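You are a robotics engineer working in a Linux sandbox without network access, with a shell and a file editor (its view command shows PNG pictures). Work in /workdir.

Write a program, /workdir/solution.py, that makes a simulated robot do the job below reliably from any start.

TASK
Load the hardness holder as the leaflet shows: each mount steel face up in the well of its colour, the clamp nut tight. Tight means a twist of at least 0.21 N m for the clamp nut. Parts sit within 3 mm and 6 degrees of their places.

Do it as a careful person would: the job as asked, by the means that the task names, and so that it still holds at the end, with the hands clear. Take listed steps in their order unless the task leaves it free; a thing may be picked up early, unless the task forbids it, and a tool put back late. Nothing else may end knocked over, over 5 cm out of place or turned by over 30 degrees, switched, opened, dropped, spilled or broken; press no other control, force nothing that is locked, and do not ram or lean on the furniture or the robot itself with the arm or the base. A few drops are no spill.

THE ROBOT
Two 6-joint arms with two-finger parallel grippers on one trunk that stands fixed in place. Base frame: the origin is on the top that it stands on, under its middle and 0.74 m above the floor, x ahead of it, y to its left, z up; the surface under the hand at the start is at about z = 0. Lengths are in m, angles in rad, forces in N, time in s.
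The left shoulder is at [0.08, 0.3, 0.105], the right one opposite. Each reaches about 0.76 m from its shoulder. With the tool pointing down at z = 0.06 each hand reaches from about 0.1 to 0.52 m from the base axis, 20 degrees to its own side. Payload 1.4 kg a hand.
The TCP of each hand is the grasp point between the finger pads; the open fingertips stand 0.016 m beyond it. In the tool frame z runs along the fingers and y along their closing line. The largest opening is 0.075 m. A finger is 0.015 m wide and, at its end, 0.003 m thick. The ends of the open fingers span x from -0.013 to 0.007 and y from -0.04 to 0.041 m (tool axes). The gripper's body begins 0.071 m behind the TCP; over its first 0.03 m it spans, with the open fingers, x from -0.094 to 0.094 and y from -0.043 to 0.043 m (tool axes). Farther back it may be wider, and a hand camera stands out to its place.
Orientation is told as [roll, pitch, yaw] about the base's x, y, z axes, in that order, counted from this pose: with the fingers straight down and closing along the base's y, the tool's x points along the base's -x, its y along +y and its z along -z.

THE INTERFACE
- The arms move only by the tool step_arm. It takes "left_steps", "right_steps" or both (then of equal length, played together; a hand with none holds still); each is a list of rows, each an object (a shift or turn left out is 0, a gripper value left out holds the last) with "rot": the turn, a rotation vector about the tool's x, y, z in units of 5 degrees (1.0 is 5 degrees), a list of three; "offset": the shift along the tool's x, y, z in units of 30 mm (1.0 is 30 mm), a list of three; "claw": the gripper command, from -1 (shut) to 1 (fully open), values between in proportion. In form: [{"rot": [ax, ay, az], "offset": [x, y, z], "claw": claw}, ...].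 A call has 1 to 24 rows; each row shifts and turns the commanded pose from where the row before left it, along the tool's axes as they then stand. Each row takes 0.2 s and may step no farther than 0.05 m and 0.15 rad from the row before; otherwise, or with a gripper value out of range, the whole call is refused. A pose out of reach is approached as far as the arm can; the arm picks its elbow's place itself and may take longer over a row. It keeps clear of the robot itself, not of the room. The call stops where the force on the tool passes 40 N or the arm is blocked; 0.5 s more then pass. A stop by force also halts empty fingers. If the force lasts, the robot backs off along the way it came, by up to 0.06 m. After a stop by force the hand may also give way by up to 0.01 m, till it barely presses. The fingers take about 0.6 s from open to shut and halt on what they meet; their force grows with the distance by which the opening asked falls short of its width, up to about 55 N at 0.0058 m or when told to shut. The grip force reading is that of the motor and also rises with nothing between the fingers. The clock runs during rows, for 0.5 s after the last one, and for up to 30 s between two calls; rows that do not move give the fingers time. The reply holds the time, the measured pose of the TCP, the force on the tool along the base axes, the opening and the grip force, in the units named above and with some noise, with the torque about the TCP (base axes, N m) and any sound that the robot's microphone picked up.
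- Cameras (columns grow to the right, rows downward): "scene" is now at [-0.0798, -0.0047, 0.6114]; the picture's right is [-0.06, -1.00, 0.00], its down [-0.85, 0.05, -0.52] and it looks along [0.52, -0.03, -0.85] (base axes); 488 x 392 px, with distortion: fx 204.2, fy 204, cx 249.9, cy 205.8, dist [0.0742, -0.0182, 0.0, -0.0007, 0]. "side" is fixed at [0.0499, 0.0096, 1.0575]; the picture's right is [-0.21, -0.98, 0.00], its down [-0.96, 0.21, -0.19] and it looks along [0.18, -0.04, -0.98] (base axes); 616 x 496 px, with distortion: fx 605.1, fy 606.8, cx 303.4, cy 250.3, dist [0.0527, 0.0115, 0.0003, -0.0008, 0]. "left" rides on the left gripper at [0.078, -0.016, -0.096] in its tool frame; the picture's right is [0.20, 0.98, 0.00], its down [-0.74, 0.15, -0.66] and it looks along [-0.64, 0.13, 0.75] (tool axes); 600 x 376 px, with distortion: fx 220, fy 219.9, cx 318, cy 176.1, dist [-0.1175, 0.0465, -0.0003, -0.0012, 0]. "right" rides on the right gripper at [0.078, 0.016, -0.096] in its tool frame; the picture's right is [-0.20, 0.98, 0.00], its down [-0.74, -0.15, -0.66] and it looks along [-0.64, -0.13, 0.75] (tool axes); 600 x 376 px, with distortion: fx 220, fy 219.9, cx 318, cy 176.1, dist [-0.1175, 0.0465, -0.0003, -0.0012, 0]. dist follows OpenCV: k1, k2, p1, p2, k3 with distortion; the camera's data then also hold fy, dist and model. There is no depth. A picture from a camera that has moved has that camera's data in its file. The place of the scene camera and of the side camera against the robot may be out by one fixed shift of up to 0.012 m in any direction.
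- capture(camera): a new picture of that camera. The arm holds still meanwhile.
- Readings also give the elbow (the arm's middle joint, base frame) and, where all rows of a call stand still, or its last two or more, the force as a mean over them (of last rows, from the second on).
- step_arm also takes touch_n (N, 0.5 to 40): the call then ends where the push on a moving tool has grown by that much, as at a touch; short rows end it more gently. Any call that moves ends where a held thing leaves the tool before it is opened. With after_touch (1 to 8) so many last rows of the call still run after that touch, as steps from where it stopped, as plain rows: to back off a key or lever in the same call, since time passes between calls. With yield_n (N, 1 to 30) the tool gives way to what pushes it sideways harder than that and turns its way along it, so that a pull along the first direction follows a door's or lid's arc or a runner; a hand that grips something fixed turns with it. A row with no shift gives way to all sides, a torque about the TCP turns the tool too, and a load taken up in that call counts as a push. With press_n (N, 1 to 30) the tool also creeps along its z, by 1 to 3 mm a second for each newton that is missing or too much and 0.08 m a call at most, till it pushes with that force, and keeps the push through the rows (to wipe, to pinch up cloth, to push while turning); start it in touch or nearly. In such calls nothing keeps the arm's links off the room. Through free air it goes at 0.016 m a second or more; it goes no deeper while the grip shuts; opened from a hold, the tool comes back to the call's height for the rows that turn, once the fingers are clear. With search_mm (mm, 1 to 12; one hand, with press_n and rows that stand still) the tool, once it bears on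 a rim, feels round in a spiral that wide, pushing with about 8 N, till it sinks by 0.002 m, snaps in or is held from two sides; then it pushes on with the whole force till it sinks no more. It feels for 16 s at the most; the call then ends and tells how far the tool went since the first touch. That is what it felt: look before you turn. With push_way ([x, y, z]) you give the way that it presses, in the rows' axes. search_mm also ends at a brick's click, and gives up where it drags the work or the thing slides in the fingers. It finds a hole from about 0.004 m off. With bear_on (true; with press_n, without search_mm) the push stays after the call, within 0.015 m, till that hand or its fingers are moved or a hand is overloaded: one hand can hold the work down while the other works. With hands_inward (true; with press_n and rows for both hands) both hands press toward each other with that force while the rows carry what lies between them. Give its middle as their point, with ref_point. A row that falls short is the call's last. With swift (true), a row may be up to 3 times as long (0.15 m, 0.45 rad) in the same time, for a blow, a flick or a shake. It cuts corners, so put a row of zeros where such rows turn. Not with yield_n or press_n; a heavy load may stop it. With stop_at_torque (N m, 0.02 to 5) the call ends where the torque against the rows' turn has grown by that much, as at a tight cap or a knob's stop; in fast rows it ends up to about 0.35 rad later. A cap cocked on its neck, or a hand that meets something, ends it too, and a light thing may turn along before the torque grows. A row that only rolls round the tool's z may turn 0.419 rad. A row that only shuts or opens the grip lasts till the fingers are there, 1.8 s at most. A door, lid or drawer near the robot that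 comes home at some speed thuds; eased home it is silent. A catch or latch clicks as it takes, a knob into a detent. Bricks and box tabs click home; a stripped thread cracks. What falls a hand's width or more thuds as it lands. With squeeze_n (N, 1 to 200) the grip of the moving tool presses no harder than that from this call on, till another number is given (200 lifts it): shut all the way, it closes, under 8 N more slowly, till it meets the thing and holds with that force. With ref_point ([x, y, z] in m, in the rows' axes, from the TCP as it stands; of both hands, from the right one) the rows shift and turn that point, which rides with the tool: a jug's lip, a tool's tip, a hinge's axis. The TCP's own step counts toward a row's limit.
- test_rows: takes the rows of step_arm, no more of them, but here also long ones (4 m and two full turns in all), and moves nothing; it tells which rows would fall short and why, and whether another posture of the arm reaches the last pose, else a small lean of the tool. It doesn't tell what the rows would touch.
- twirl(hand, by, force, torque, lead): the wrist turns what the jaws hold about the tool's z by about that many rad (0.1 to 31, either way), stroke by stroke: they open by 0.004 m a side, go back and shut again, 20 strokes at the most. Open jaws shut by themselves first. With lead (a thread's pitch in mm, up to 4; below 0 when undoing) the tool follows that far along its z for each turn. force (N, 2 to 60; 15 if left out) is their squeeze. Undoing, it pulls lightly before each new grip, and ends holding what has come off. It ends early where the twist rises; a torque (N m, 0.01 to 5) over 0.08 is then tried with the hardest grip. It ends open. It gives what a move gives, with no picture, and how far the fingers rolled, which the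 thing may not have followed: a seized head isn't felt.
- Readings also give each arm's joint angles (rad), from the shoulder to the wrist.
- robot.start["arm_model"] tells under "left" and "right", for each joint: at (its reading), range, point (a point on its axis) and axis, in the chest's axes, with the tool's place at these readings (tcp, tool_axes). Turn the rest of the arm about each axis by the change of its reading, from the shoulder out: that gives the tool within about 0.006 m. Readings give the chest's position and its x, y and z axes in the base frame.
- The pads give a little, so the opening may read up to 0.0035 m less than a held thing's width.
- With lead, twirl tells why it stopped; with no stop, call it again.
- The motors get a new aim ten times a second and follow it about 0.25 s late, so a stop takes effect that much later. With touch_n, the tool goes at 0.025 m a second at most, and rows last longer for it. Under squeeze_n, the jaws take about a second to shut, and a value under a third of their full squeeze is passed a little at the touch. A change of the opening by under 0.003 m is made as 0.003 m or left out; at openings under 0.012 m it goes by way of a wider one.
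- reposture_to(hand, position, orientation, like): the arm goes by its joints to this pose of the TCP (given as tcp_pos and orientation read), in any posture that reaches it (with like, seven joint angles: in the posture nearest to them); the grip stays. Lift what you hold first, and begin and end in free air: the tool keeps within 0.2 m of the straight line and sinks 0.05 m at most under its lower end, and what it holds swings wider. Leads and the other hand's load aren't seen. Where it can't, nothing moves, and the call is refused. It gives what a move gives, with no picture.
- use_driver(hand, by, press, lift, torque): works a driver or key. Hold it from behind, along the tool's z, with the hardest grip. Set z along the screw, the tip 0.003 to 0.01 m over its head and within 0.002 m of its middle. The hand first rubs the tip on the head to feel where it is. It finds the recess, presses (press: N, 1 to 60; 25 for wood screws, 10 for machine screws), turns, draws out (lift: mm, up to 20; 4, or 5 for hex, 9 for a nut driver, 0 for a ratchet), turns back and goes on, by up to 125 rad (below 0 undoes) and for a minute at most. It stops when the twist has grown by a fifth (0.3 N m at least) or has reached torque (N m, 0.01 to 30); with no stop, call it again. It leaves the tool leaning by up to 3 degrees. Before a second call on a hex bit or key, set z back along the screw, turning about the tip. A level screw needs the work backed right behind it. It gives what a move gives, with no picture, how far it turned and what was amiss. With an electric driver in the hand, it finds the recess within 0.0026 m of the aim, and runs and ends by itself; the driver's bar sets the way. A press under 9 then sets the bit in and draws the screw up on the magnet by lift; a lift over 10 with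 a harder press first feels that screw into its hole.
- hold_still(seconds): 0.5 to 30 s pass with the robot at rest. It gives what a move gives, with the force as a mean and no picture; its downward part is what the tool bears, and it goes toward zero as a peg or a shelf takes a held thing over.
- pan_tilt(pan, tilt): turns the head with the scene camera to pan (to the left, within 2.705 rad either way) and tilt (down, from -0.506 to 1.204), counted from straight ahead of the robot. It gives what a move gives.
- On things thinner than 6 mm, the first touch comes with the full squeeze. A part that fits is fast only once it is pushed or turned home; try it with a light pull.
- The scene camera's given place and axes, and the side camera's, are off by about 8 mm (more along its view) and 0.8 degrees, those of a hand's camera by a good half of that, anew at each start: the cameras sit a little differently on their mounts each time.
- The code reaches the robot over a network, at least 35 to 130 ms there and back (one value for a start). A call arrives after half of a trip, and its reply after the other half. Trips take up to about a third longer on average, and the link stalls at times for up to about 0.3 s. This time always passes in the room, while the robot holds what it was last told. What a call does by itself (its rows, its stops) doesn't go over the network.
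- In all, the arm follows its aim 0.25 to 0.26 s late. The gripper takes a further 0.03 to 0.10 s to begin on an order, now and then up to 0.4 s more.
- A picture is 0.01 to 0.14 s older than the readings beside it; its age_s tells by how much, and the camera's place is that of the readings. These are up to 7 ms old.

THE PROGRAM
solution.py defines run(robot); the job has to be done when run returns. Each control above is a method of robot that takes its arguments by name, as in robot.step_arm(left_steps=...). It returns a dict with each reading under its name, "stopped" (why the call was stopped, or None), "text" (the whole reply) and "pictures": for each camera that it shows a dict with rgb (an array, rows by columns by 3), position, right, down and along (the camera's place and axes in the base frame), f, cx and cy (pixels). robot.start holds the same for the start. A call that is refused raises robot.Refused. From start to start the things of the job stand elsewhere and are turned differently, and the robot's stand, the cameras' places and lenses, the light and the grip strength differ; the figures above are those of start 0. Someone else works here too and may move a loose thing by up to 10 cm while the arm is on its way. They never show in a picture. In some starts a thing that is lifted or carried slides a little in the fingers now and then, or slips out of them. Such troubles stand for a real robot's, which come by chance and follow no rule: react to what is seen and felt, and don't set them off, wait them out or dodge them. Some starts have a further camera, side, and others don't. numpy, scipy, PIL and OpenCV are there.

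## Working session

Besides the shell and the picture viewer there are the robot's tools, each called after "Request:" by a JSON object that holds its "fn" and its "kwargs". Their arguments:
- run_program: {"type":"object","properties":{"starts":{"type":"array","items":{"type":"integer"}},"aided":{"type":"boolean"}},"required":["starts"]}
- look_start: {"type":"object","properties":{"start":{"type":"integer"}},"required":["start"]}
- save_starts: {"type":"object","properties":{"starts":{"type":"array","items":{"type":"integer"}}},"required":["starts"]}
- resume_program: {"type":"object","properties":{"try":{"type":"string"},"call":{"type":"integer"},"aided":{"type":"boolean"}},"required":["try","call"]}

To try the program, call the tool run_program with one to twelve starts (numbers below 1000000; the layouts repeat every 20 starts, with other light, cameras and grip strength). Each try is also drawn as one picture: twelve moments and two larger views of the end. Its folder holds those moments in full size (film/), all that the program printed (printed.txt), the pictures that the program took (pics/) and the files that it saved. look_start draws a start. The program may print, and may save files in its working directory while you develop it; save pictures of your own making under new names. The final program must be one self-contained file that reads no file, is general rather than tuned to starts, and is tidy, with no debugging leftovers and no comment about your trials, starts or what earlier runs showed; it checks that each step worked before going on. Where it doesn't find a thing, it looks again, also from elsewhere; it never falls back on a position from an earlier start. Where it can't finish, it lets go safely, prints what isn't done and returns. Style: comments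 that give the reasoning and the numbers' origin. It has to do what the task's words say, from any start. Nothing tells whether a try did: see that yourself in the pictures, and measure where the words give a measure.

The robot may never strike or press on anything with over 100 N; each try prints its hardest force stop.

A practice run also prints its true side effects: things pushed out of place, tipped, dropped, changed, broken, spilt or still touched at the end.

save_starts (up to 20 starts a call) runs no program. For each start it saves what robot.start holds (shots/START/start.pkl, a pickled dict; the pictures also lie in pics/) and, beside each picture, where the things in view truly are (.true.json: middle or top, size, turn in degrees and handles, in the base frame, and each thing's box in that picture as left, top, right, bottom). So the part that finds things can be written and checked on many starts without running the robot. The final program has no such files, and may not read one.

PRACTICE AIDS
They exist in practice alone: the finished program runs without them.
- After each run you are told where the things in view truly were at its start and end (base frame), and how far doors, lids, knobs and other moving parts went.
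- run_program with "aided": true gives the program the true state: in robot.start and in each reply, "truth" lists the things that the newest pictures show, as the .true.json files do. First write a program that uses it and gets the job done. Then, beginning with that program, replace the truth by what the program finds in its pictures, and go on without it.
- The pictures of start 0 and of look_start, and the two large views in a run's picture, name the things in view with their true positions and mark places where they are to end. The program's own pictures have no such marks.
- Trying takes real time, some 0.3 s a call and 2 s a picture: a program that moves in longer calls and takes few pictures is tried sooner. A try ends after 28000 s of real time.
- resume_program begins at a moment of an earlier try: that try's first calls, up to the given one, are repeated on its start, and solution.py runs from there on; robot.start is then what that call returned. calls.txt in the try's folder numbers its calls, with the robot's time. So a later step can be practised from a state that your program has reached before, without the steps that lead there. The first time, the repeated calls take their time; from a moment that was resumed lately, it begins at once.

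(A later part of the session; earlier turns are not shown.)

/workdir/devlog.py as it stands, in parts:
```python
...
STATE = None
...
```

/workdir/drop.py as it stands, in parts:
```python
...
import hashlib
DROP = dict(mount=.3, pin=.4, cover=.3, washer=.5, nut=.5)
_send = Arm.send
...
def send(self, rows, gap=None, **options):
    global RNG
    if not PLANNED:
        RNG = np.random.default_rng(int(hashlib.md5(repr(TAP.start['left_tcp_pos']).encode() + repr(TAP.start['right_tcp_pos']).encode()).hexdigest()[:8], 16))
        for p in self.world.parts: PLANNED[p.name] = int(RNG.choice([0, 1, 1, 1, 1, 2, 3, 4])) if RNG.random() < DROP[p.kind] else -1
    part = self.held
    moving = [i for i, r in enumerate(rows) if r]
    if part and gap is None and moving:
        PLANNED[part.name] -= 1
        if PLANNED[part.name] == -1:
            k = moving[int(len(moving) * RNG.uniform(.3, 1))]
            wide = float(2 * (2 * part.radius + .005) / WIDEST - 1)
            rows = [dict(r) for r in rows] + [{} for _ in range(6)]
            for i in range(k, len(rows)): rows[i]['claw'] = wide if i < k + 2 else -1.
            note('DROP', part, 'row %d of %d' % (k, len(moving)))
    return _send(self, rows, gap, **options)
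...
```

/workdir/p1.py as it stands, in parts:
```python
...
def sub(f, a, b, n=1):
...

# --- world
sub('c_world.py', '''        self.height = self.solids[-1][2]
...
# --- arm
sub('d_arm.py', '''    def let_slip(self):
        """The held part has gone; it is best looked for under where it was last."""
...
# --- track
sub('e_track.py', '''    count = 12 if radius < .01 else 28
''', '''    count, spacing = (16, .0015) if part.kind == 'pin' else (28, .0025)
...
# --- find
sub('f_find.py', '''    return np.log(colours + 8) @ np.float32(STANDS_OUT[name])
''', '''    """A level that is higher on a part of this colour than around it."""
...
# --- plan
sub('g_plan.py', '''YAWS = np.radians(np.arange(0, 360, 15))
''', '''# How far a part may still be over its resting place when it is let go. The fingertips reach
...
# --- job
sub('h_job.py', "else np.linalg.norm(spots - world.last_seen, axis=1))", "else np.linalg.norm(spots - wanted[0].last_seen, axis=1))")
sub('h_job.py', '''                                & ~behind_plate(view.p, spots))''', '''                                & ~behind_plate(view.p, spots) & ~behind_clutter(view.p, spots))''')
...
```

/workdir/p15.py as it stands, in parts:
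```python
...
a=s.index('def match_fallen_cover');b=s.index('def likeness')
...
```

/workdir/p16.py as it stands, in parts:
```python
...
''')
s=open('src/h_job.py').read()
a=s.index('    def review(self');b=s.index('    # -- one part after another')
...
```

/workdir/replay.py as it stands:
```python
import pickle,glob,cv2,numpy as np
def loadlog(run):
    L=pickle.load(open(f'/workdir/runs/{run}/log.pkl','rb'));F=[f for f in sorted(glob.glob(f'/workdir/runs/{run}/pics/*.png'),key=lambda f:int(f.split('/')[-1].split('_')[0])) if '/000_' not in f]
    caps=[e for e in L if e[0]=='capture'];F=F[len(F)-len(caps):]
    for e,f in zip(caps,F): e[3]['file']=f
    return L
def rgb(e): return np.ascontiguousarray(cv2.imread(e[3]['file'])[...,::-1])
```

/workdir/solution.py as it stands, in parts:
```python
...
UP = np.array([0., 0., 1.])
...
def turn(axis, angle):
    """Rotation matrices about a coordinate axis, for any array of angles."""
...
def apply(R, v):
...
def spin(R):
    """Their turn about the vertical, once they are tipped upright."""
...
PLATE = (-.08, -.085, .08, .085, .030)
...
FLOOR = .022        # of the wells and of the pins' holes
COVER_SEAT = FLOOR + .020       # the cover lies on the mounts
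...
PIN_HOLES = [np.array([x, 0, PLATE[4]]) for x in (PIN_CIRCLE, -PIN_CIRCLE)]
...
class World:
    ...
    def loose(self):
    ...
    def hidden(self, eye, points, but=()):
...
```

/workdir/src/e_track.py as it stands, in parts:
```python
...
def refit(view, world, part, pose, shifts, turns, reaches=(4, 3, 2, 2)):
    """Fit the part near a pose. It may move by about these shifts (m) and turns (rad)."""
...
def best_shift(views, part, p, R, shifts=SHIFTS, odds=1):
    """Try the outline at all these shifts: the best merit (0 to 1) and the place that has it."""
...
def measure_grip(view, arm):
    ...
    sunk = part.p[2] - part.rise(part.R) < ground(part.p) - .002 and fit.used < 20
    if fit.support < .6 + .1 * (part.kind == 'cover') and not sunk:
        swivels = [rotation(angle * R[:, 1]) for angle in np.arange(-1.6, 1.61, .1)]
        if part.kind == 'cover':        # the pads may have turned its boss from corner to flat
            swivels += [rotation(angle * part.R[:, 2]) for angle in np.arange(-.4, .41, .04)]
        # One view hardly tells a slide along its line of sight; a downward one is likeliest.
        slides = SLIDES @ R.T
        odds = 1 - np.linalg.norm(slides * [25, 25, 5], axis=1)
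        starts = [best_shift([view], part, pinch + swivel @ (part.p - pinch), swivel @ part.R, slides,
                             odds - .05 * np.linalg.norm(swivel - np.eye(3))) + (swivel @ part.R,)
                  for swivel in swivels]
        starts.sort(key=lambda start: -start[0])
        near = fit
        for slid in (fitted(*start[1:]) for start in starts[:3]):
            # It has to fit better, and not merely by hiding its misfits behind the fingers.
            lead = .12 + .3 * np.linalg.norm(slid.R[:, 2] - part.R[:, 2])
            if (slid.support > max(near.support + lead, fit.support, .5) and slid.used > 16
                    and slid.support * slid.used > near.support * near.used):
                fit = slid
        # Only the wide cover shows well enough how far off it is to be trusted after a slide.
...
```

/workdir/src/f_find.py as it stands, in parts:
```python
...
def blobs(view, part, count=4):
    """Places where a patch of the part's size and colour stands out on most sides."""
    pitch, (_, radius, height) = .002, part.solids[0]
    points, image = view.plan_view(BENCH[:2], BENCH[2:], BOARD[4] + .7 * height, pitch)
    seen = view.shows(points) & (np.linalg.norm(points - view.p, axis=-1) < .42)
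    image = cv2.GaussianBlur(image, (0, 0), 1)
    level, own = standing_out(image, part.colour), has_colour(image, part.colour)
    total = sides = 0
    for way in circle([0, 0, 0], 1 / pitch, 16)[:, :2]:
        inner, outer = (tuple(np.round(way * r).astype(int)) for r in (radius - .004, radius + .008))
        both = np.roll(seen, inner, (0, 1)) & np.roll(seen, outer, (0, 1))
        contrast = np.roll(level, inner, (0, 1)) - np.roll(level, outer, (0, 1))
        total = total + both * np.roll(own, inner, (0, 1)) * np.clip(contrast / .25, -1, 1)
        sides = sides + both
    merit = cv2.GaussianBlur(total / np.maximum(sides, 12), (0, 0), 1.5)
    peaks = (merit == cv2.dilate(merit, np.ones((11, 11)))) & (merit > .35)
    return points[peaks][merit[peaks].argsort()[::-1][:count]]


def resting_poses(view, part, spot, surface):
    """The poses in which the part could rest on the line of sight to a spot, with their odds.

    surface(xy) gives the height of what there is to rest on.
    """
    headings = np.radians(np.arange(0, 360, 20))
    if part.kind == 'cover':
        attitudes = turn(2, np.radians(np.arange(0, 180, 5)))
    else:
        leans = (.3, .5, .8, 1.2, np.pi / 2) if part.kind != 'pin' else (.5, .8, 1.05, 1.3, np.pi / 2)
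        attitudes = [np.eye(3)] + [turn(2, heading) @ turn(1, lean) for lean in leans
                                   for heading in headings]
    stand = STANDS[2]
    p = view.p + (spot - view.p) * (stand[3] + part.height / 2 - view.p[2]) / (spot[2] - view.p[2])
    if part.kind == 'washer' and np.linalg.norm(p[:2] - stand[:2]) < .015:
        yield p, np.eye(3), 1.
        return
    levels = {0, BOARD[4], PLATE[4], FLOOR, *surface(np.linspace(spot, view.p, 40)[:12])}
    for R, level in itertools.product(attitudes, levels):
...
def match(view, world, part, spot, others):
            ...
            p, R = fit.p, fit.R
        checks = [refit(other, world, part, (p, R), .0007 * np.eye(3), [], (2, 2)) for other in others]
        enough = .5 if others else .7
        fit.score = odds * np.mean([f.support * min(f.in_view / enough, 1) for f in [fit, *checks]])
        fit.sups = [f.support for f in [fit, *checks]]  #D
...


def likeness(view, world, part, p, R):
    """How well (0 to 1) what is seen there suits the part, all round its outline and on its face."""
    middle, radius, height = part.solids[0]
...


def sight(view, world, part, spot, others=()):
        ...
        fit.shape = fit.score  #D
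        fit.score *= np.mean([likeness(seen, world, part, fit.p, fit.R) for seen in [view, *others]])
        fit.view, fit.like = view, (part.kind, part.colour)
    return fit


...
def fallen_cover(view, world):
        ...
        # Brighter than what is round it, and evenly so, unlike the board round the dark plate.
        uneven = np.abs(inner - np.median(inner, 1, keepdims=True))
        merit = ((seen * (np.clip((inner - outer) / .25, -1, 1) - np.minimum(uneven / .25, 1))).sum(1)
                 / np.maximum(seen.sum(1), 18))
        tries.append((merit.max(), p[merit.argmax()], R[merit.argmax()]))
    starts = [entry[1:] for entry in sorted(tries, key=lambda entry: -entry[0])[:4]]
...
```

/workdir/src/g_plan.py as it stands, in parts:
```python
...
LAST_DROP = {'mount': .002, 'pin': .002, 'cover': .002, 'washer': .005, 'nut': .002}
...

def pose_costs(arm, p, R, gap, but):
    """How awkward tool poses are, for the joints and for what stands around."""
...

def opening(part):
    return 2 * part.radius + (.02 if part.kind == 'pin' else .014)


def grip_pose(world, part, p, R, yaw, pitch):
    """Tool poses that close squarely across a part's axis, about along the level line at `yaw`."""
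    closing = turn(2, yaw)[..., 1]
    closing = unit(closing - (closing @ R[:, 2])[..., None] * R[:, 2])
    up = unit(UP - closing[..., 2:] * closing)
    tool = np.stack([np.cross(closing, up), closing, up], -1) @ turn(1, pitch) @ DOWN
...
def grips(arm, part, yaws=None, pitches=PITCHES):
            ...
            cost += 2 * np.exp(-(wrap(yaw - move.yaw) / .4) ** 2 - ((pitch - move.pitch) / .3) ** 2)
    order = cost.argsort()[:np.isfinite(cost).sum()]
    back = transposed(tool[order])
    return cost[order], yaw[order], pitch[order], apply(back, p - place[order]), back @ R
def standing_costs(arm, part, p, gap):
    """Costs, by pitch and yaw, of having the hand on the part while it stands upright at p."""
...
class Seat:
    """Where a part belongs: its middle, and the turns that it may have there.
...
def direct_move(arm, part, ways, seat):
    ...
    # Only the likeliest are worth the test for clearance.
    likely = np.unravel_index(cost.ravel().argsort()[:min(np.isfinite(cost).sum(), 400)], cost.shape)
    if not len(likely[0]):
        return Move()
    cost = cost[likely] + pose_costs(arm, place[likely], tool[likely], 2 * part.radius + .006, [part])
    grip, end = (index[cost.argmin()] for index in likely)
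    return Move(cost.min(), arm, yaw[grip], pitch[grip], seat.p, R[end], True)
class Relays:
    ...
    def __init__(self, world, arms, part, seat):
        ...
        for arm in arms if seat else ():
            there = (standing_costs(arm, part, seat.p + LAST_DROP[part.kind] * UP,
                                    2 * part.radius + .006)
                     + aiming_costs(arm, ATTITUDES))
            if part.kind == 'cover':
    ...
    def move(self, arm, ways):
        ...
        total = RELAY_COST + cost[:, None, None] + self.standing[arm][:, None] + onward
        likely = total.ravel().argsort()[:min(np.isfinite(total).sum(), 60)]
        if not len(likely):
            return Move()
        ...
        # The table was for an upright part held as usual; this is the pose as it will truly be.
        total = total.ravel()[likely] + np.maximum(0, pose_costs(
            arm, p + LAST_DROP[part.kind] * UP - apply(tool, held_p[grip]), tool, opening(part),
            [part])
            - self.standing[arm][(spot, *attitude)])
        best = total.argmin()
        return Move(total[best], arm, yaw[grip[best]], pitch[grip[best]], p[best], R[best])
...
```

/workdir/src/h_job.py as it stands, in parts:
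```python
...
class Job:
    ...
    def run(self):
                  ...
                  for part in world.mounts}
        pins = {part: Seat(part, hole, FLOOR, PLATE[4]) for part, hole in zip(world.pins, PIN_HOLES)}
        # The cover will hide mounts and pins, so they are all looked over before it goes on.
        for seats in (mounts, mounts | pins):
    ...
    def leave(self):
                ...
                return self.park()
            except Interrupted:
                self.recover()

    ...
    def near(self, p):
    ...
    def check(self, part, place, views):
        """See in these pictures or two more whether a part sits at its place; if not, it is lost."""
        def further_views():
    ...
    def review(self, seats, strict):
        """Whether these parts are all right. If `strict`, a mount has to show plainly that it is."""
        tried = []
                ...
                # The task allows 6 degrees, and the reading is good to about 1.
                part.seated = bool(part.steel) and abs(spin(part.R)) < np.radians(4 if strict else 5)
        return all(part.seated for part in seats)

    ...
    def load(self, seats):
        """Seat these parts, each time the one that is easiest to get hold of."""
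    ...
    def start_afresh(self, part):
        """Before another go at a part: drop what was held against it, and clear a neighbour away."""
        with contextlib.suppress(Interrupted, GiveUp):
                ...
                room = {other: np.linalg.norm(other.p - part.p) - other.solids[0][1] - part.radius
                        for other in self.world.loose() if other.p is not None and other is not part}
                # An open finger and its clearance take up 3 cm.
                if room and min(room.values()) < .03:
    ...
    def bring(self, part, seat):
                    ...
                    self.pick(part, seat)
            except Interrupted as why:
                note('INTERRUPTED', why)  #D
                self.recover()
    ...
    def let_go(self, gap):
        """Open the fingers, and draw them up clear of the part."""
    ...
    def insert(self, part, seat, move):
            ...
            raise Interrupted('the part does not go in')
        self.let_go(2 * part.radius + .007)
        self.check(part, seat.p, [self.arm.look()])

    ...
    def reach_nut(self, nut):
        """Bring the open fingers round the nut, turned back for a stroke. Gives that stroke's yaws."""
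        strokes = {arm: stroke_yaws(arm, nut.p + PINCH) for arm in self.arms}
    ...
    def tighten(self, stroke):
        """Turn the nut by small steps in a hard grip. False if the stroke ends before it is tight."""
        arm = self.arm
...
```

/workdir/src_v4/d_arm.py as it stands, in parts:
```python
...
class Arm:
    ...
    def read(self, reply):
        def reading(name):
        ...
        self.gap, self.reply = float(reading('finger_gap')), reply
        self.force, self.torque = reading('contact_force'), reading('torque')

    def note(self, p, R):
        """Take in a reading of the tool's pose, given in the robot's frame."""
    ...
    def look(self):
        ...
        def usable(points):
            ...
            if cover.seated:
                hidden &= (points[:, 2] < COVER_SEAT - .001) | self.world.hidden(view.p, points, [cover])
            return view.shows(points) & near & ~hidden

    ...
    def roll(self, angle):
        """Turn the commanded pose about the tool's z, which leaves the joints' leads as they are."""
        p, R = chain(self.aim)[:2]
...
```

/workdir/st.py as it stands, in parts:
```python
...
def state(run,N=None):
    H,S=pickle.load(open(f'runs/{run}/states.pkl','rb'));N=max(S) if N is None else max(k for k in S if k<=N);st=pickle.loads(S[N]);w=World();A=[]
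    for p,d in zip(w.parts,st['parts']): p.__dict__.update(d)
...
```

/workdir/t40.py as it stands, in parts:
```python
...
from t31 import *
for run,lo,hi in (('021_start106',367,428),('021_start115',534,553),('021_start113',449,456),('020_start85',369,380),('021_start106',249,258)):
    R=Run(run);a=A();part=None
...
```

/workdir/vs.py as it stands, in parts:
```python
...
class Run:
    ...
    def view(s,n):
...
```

```bash
cd /workdir && cat > p18.py <<'EOF'
exec(open('p1.py').read().split('# --- world')[0])
sub('d_arm.py', '''                hidden &= (points[:, 2] < COVER_SEAT - .001) | self.world.hidden(view.p, points, [cover])
''', '''                hidden &= ((points[:, 2] < COVER_SEAT - .001)
                           | self.world.hidden(view.p, points, [cover]))
''')
sub('d_arm.py', '''"""Turn the commanded pose about the tool's z, which leaves the joints' leads as they are."""''', '''"""Turn the commanded pose about the tool's z, leaving the joints' leads as they are."""''')
sub('e_track.py', '''        starts = [best_shift([view], part, pinch + swivel @ (part.p - pinch), swivel @ part.R, slides,
                             odds - .05 * np.linalg.norm(swivel - np.eye(3))) + (swivel @ part.R,)
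                  for swivel in swivels]
''', '''        starts = [(*best_shift([view], part, pinch + swivel @ (part.p - pinch), swivel @ part.R,
                               slides, odds - .05 * np.linalg.norm(swivel - np.eye(3))),
                   swivel @ part.R) for swivel in swivels]
''')
sub('f_find.py', '''        inner, outer = (tuple(np.round(way * r).astype(int)) for r in (radius - .004, radius + .008))
''', '''        inner, outer = (tuple(np.round(way * (radius + out)).astype(int)) for out in (-.004, .008))
''')
sub('f_find.py', '''        leans = (.3, .5, .8, 1.2, np.pi / 2) if part.kind != 'pin' else (.5, .8, 1.05, 1.3, np.pi / 2)
        attitudes = [np.eye(3)] + [turn(2, heading) @ turn(1, lean) for lean in leans
                                   for heading in headings]
''', '''        leans = (.5, .8, 1.05, 1.3) if part.kind == 'pin' else (.3, .5, .8, 1.2)
        attitudes = [np.eye(3)] + [turn(2, heading) @ turn(1, lean) for lean in (*leans, np.pi / 2)
                                   for heading in headings]
''')
sub('f_find.py', '''        checks = [refit(other, world, part, (p, R), .0007 * np.eye(3), [], (2, 2)) for other in others]
''', '''        checks = [refit(other, world, part, (p, R), .0007 * np.eye(3), [], (2, 2))
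                  for other in others]
''')
sub('f_find.py', '''"""How well (0 to 1) what is seen there suits the part, all round its outline and on its face."""''', '''"""How well (0 to 1) what is seen there suits the part, round its outline and on its face."""''')
sub('f_find.py', '''        fit.score *= np.mean([likeness(seen, world, part, fit.p, fit.R) for seen in [view, *others]])
''', '''        fit.score *= np.mean([likeness(one, world, part, fit.p, fit.R) for one in [view, *others]])
''')
sub('f_find.py', '''        uneven = np.abs(inner - np.median(inner, 1, keepdims=True))
        merit = ((seen * (np.clip((inner - outer) / .25, -1, 1) - np.minimum(uneven / .25, 1))).sum(1)
                 / np.maximum(seen.sum(1), 18))
''', '''        brighter = np.clip((inner - outer) / .25, -1, 1)
        uneven = np.minimum(np.abs(inner - np.median(inner, 1, keepdims=True)) / .25, 1)
        merit = (seen * (brighter - uneven)).sum(1) / np.maximum(seen.sum(1), 18)
''')
sub('g_plan.py', '''    likely = np.unravel_index(cost.ravel().argsort()[:min(np.isfinite(cost).sum(), 400)], cost.shape)
''', '''    likely = np.unravel_index(lowest(cost, 400), cost.shape)
''')
sub('g_plan.py', '''    cost = cost[likely] + pose_costs(arm, place[likely], tool[likely], 2 * part.radius + .006, [part])
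''', '''    cost = cost[likely] + pose_costs(arm, place[likely], tool[likely], release(part), [part])
''')
sub('g_plan.py', '''def pose_costs(''', '''def lowest(cost, count=None):
    """The flat indices of the lowest finite costs, in order."""
    return cost.ravel().argsort()[:np.isfinite(cost).sum()][:count]


def pose_costs(''')
sub('g_plan.py', '''    order = cost.argsort()[:np.isfinite(cost).sum()]
''', '''    order = lowest(cost)
''')
sub('g_plan.py', '''        likely = total.ravel().argsort()[:min(np.isfinite(total).sum(), 60)]
''', '''        likely = lowest(total, 60)
''')
sub('g_plan.py', '''def opening(part):
    return 2 * part.radius + (.02 if part.kind == 'pin' else .014)
''', '''def opening(part):
    """The fingers' opening for reaching round a part whose place is known to some mm."""
    return 2 * part.radius + (.02 if part.kind == 'pin' else .014)


def release(part):
    """Their opening for letting go at a seat, where there is little room beside it."""
    return 2 * part.radius + .006
''')
sub('g_plan.py', '''            there = (standing_costs(arm, part, seat.p + LAST_DROP[part.kind] * UP,
                                    2 * part.radius + .006)
''', '''            there = (standing_costs(arm, part, seat.p + LAST_DROP[part.kind] * UP, release(part))
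''')
sub('g_plan.py', '''        total = total.ravel()[likely] + np.maximum(0, pose_costs(
            arm, p + LAST_DROP[part.kind] * UP - apply(tool, held_p[grip]), tool, opening(part),
            [part])
            - self.standing[arm][(spot, *attitude)])
''', '''        place = p + LAST_DROP[part.kind] * UP - apply(tool, held_p[grip])
        truly = pose_costs(arm, place, tool, opening(part), [part])
        total = total.ravel()[likely] + np.maximum(0, truly - self.standing[arm][(spot, *attitude)])
''')
sub('h_job.py', '''        self.let_go(2 * part.radius + .007)
''', '''        self.let_go(release(part) + .001)
''')
sub('h_job.py', '''        pins = {part: Seat(part, hole, FLOOR, PLATE[4]) for part, hole in zip(world.pins, PIN_HOLES)}
''', '''        pins = {pin: Seat(pin, hole, FLOOR, PLATE[4]) for pin, hole in zip(world.pins, PIN_HOLES)}
''')
sub('h_job.py', '''"""See in these pictures or two more whether a part sits at its place; if not, it is lost."""''', '''"""See in these pictures or two more if a part sits at its place; if not, it is lost."""''')
sub('h_job.py', '''"""Whether these parts are all right. If `strict`, a mount has to show plainly that it is."""''', '''"""Whether these parts are all right. If `strict`, each mount has to show its steel."""''')
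sub('h_job.py', '''                part.seated = bool(part.steel) and abs(spin(part.R)) < np.radians(4 if strict else 5)
''', '''                askew = np.degrees(abs(spin(part.R))) > (4 if strict else 5)
                part.seated = bool(part.steel) and not askew
''')
sub('h_job.py', '''"""Before another go at a part: drop what was held against it, and clear a neighbour away."""''', '''"""Before another go at a part: forget old refusals, and clear a neighbour away."""''')
sub('h_job.py', '''                        for other in self.world.loose() if other.p is not None and other is not part}
''', '''                        for other in self.near(part.p) if other is not part}
''')
sub('h_job.py', '''"""Bring the open fingers round the nut, turned back for a stroke. Gives that stroke's yaws."""''', '''"""Bring the open fingers round the nut, turned back for a stroke. Gives its yaws."""''')
sub('h_job.py', '''"""Turn the nut by small steps in a hard grip. False if the stroke ends before it is tight."""''', '''"""Turn the nut by small steps in a hard grip. False if the stroke ends too soon."""''')
EOF
python3 p18.py && ./build.sh && awk 'length>100 {print FILENAME": "FNR": "$0}' solution.py; cat > t44.py <<'EOF'
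"""unused names / undefined names in the clean program"""
import ast,builtins,collections,re
src=open('solution.py').read();T=ast.parse(src)
defs=set();
for n in ast.walk(T):
    if isinstance(n,(ast.FunctionDef,ast.ClassDef)): defs.add(n.name)
for n in T.body:
    if isinstance(n,ast.Assign):
        for t in ast.walk(n):
            if isinstance(t,ast.Name) and isinstance(t.ctx,ast.Store): defs.add(t.id)
for d in sorted(defs):
    if len(re.findall(r'\b'+d+r'\b',src))<2: print('unused',d)
attrs=collections.Counter();st=set()
for n in ast.walk(T):
    if isinstance(n,ast.Attribute):
        (st.add(n.attr) if isinstance(n.ctx,ast.Store) else attrs.update([n.attr]))
print('attrs never read',[a for a in st if not attrs[a]])
G=set(dir(builtins))|defs|{'np','cv2','Rotation','itertools','functools','contextlib','copy'}
def fn(f,outer):
    loc={a.arg for n in ast.walk(f) if isinstance(n,ast.arguments) for a in n.args+n.kwonlyargs+[x for x in (n.vararg,n.kwarg) if x]}
    stores={n.id for n in ast.walk(f) if isinstance(n,ast.Name) and isinstance(n.ctx,ast.Store)}|{n.name for n in ast.walk(f) if isinstance(n,ast.ExceptHandler) and n.name}
    loads={n.id for n in ast.walk(f) if isinstance(n,ast.Name) and isinstance(n.ctx,ast.Load)}
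    for x in loads-loc-stores-G: print('undefined',f.name,x)
    for x in (loc|stores)-loads-{'_','self'}: print('unused local',f.name,x)
for n in T.body:
    for f in ([n] if isinstance(n,ast.FunctionDef) else [x for x in n.body if isinstance(x,ast.FunctionDef)] if isinstance(n,ast.ClassDef) else []): fn(f,G)
EOF
python3 t44.py; export OMP_NUM_THREADS=1 OPENBLAS_NUM_THREADS=1; python3 t14.py 'range(3)' | tail -5 | cut -c1-200
```

```text
attrs never read ['force']
unused local bring why
unused local screw_down why
0 1s  |yel R0/0 |bla R0/0 |gre R0/0 |red R0/0 |blu R1/8 |whi R5/24 |pin L1/-16 |pin R0/0 |cov R0/0 |was R1/8 |nut L1/-16 [5, 36]
1 2s  |gre L0/8 |yel R0/0 |whi R0/0 |bla L1/-16 |red R0/0 |blu r7/24 R0/0 |pin L2/-16 |pin L1/16 |cov R0/0 |was R1/8 |nut L1/-16 [5, 36]
2 3s  |blu R0/0 |yel R0/0 |whi R0/0 |red R0/0 |bla R0/0 |gre l15/16~ l7/-40 R0/0 |pin R0/-8 |pin L2/16 |cov R0/0 |was R1/8 |nut L1/-16 [5, 36]
```

```bash
cd /workdir && cat > p19.py <<'EOF'
exec(open('p1.py').read().split('# --- world')[0])
s=open('src/h_job.py').read()
s=s.replace("""            except Interrupted as why:
                note('INTERRUPTED', why)  #D""","""            except Interrupted:
                note('INTERRUPTED', __import__('sys').exc_info()[1])  #D""")
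open('src/h_job.py','w').write(s)
sub('d_arm.py', '''        self.force, self.torque = reading('contact_force'), reading('torque')
''', '''        self.torque = reading('torque')
        self.force = reading('contact_force')  #D
''')
EOF
python3 p19.py && ./build.sh && python3 t44.py && cat > mk22.py <<'EOF'
import pickle,base64,zlib,numpy as np,os
from replay import loadlog
out={}
for run,N in (('021_start106',369),('021_start115',521)):
    H,S=pickle.load(open(f'runs/{run}/states.pkl','rb'));st=pickle.loads(S[N]);st.update(n=N,H=H)
    L=loadlog(run);clock=[e[3]['clock'] for e in L[1:] if e[1]<=N and 'clock' in e[3]][-1]
    if N==369:
        pass
    out[float(clock)]=base64.b64encode(zlib.compress(pickle.dumps(st))).decode();print(run,N,clock)
d=open('drop.py').read().replace("DROP = dict(mount=.3, pin=.4, cover=.3, washer=.5, nut=.5)","DROP = dict(mount=.12, pin=.3, cover=.8, washer=.2, nut=.4)").replace("if RNG.random() < DROP[p.kind] else -1","if RNG.random() < DROP[p.kind] and not STATE else -1")
d+="\nSTATES = %r\n_run2 = run\ndef run(robot):\n    global STATE\n    c = robot.start.get('clock', 0) or 0\n    if c > 5: STATE = STATES[min(STATES, key=lambda k: abs(k - c))]\n    _run2(robot)\n"%out
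open('dev_22.py','w').write(d);os.system('./build.sh dev_22.py')
EOF
python3 mk22.py; grep -n "^ *369\b\|^369\|^521\|^ *521\b" runs/021_start106/calls.txt runs/021_start115/calls.txt | cut -c1-160
```

```text
attrs never read []
021_start106 369 531.0
021_start115 521 728.3
runs/021_start106/calls.txt:369:369 531.1 s capture
runs/021_start106/calls.txt:521:521 798.5 s step_arm
runs/021_start115/calls.txt:369:369 546.0 s capture
runs/021_start115/calls.txt:521:521 728.4 s capture
```

```bash
cd /workdir && python3 - <<'EOF'
from replay import loadlog
L=loadlog('021_start106')
e=[e for e in L[1:] if e[1]==369][0];print(e[0],list(e[3].keys()),e[3].get('text','')[:300])
EOF
```

```text
capture ['stopped', 'text', 'taken', 'truth', 'pictures', 'file'] taken
```

```bash
cd /workdir && python3 - <<'EOF'
s=open('mk22.py').read()
s=s.replace("out[float(clock)]=","out['right' if N==369 else 'left']=")
s=s.replace("""    c = robot.start.get('clock', 0) or 0\\n    if c > 5: STATE = STATES[min(STATES, key=lambda k: abs(k - c))]\\n""","""    if 'taken' in robot.start: STATE = STATES[list(robot.start['pictures'])[0]]\\n""")
open('mk22.py','w').write(s)
EOF
python3 mk22.py; tail -4 solution.py | cut -c1-150
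```

```text
021_start106 369 531.0
021_start115 521 728.3
def run(robot):
    global STATE
    if 'taken' in robot.start: STATE = STATES[list(robot.start['pictures'])[0]]
    _run2(robot)
```

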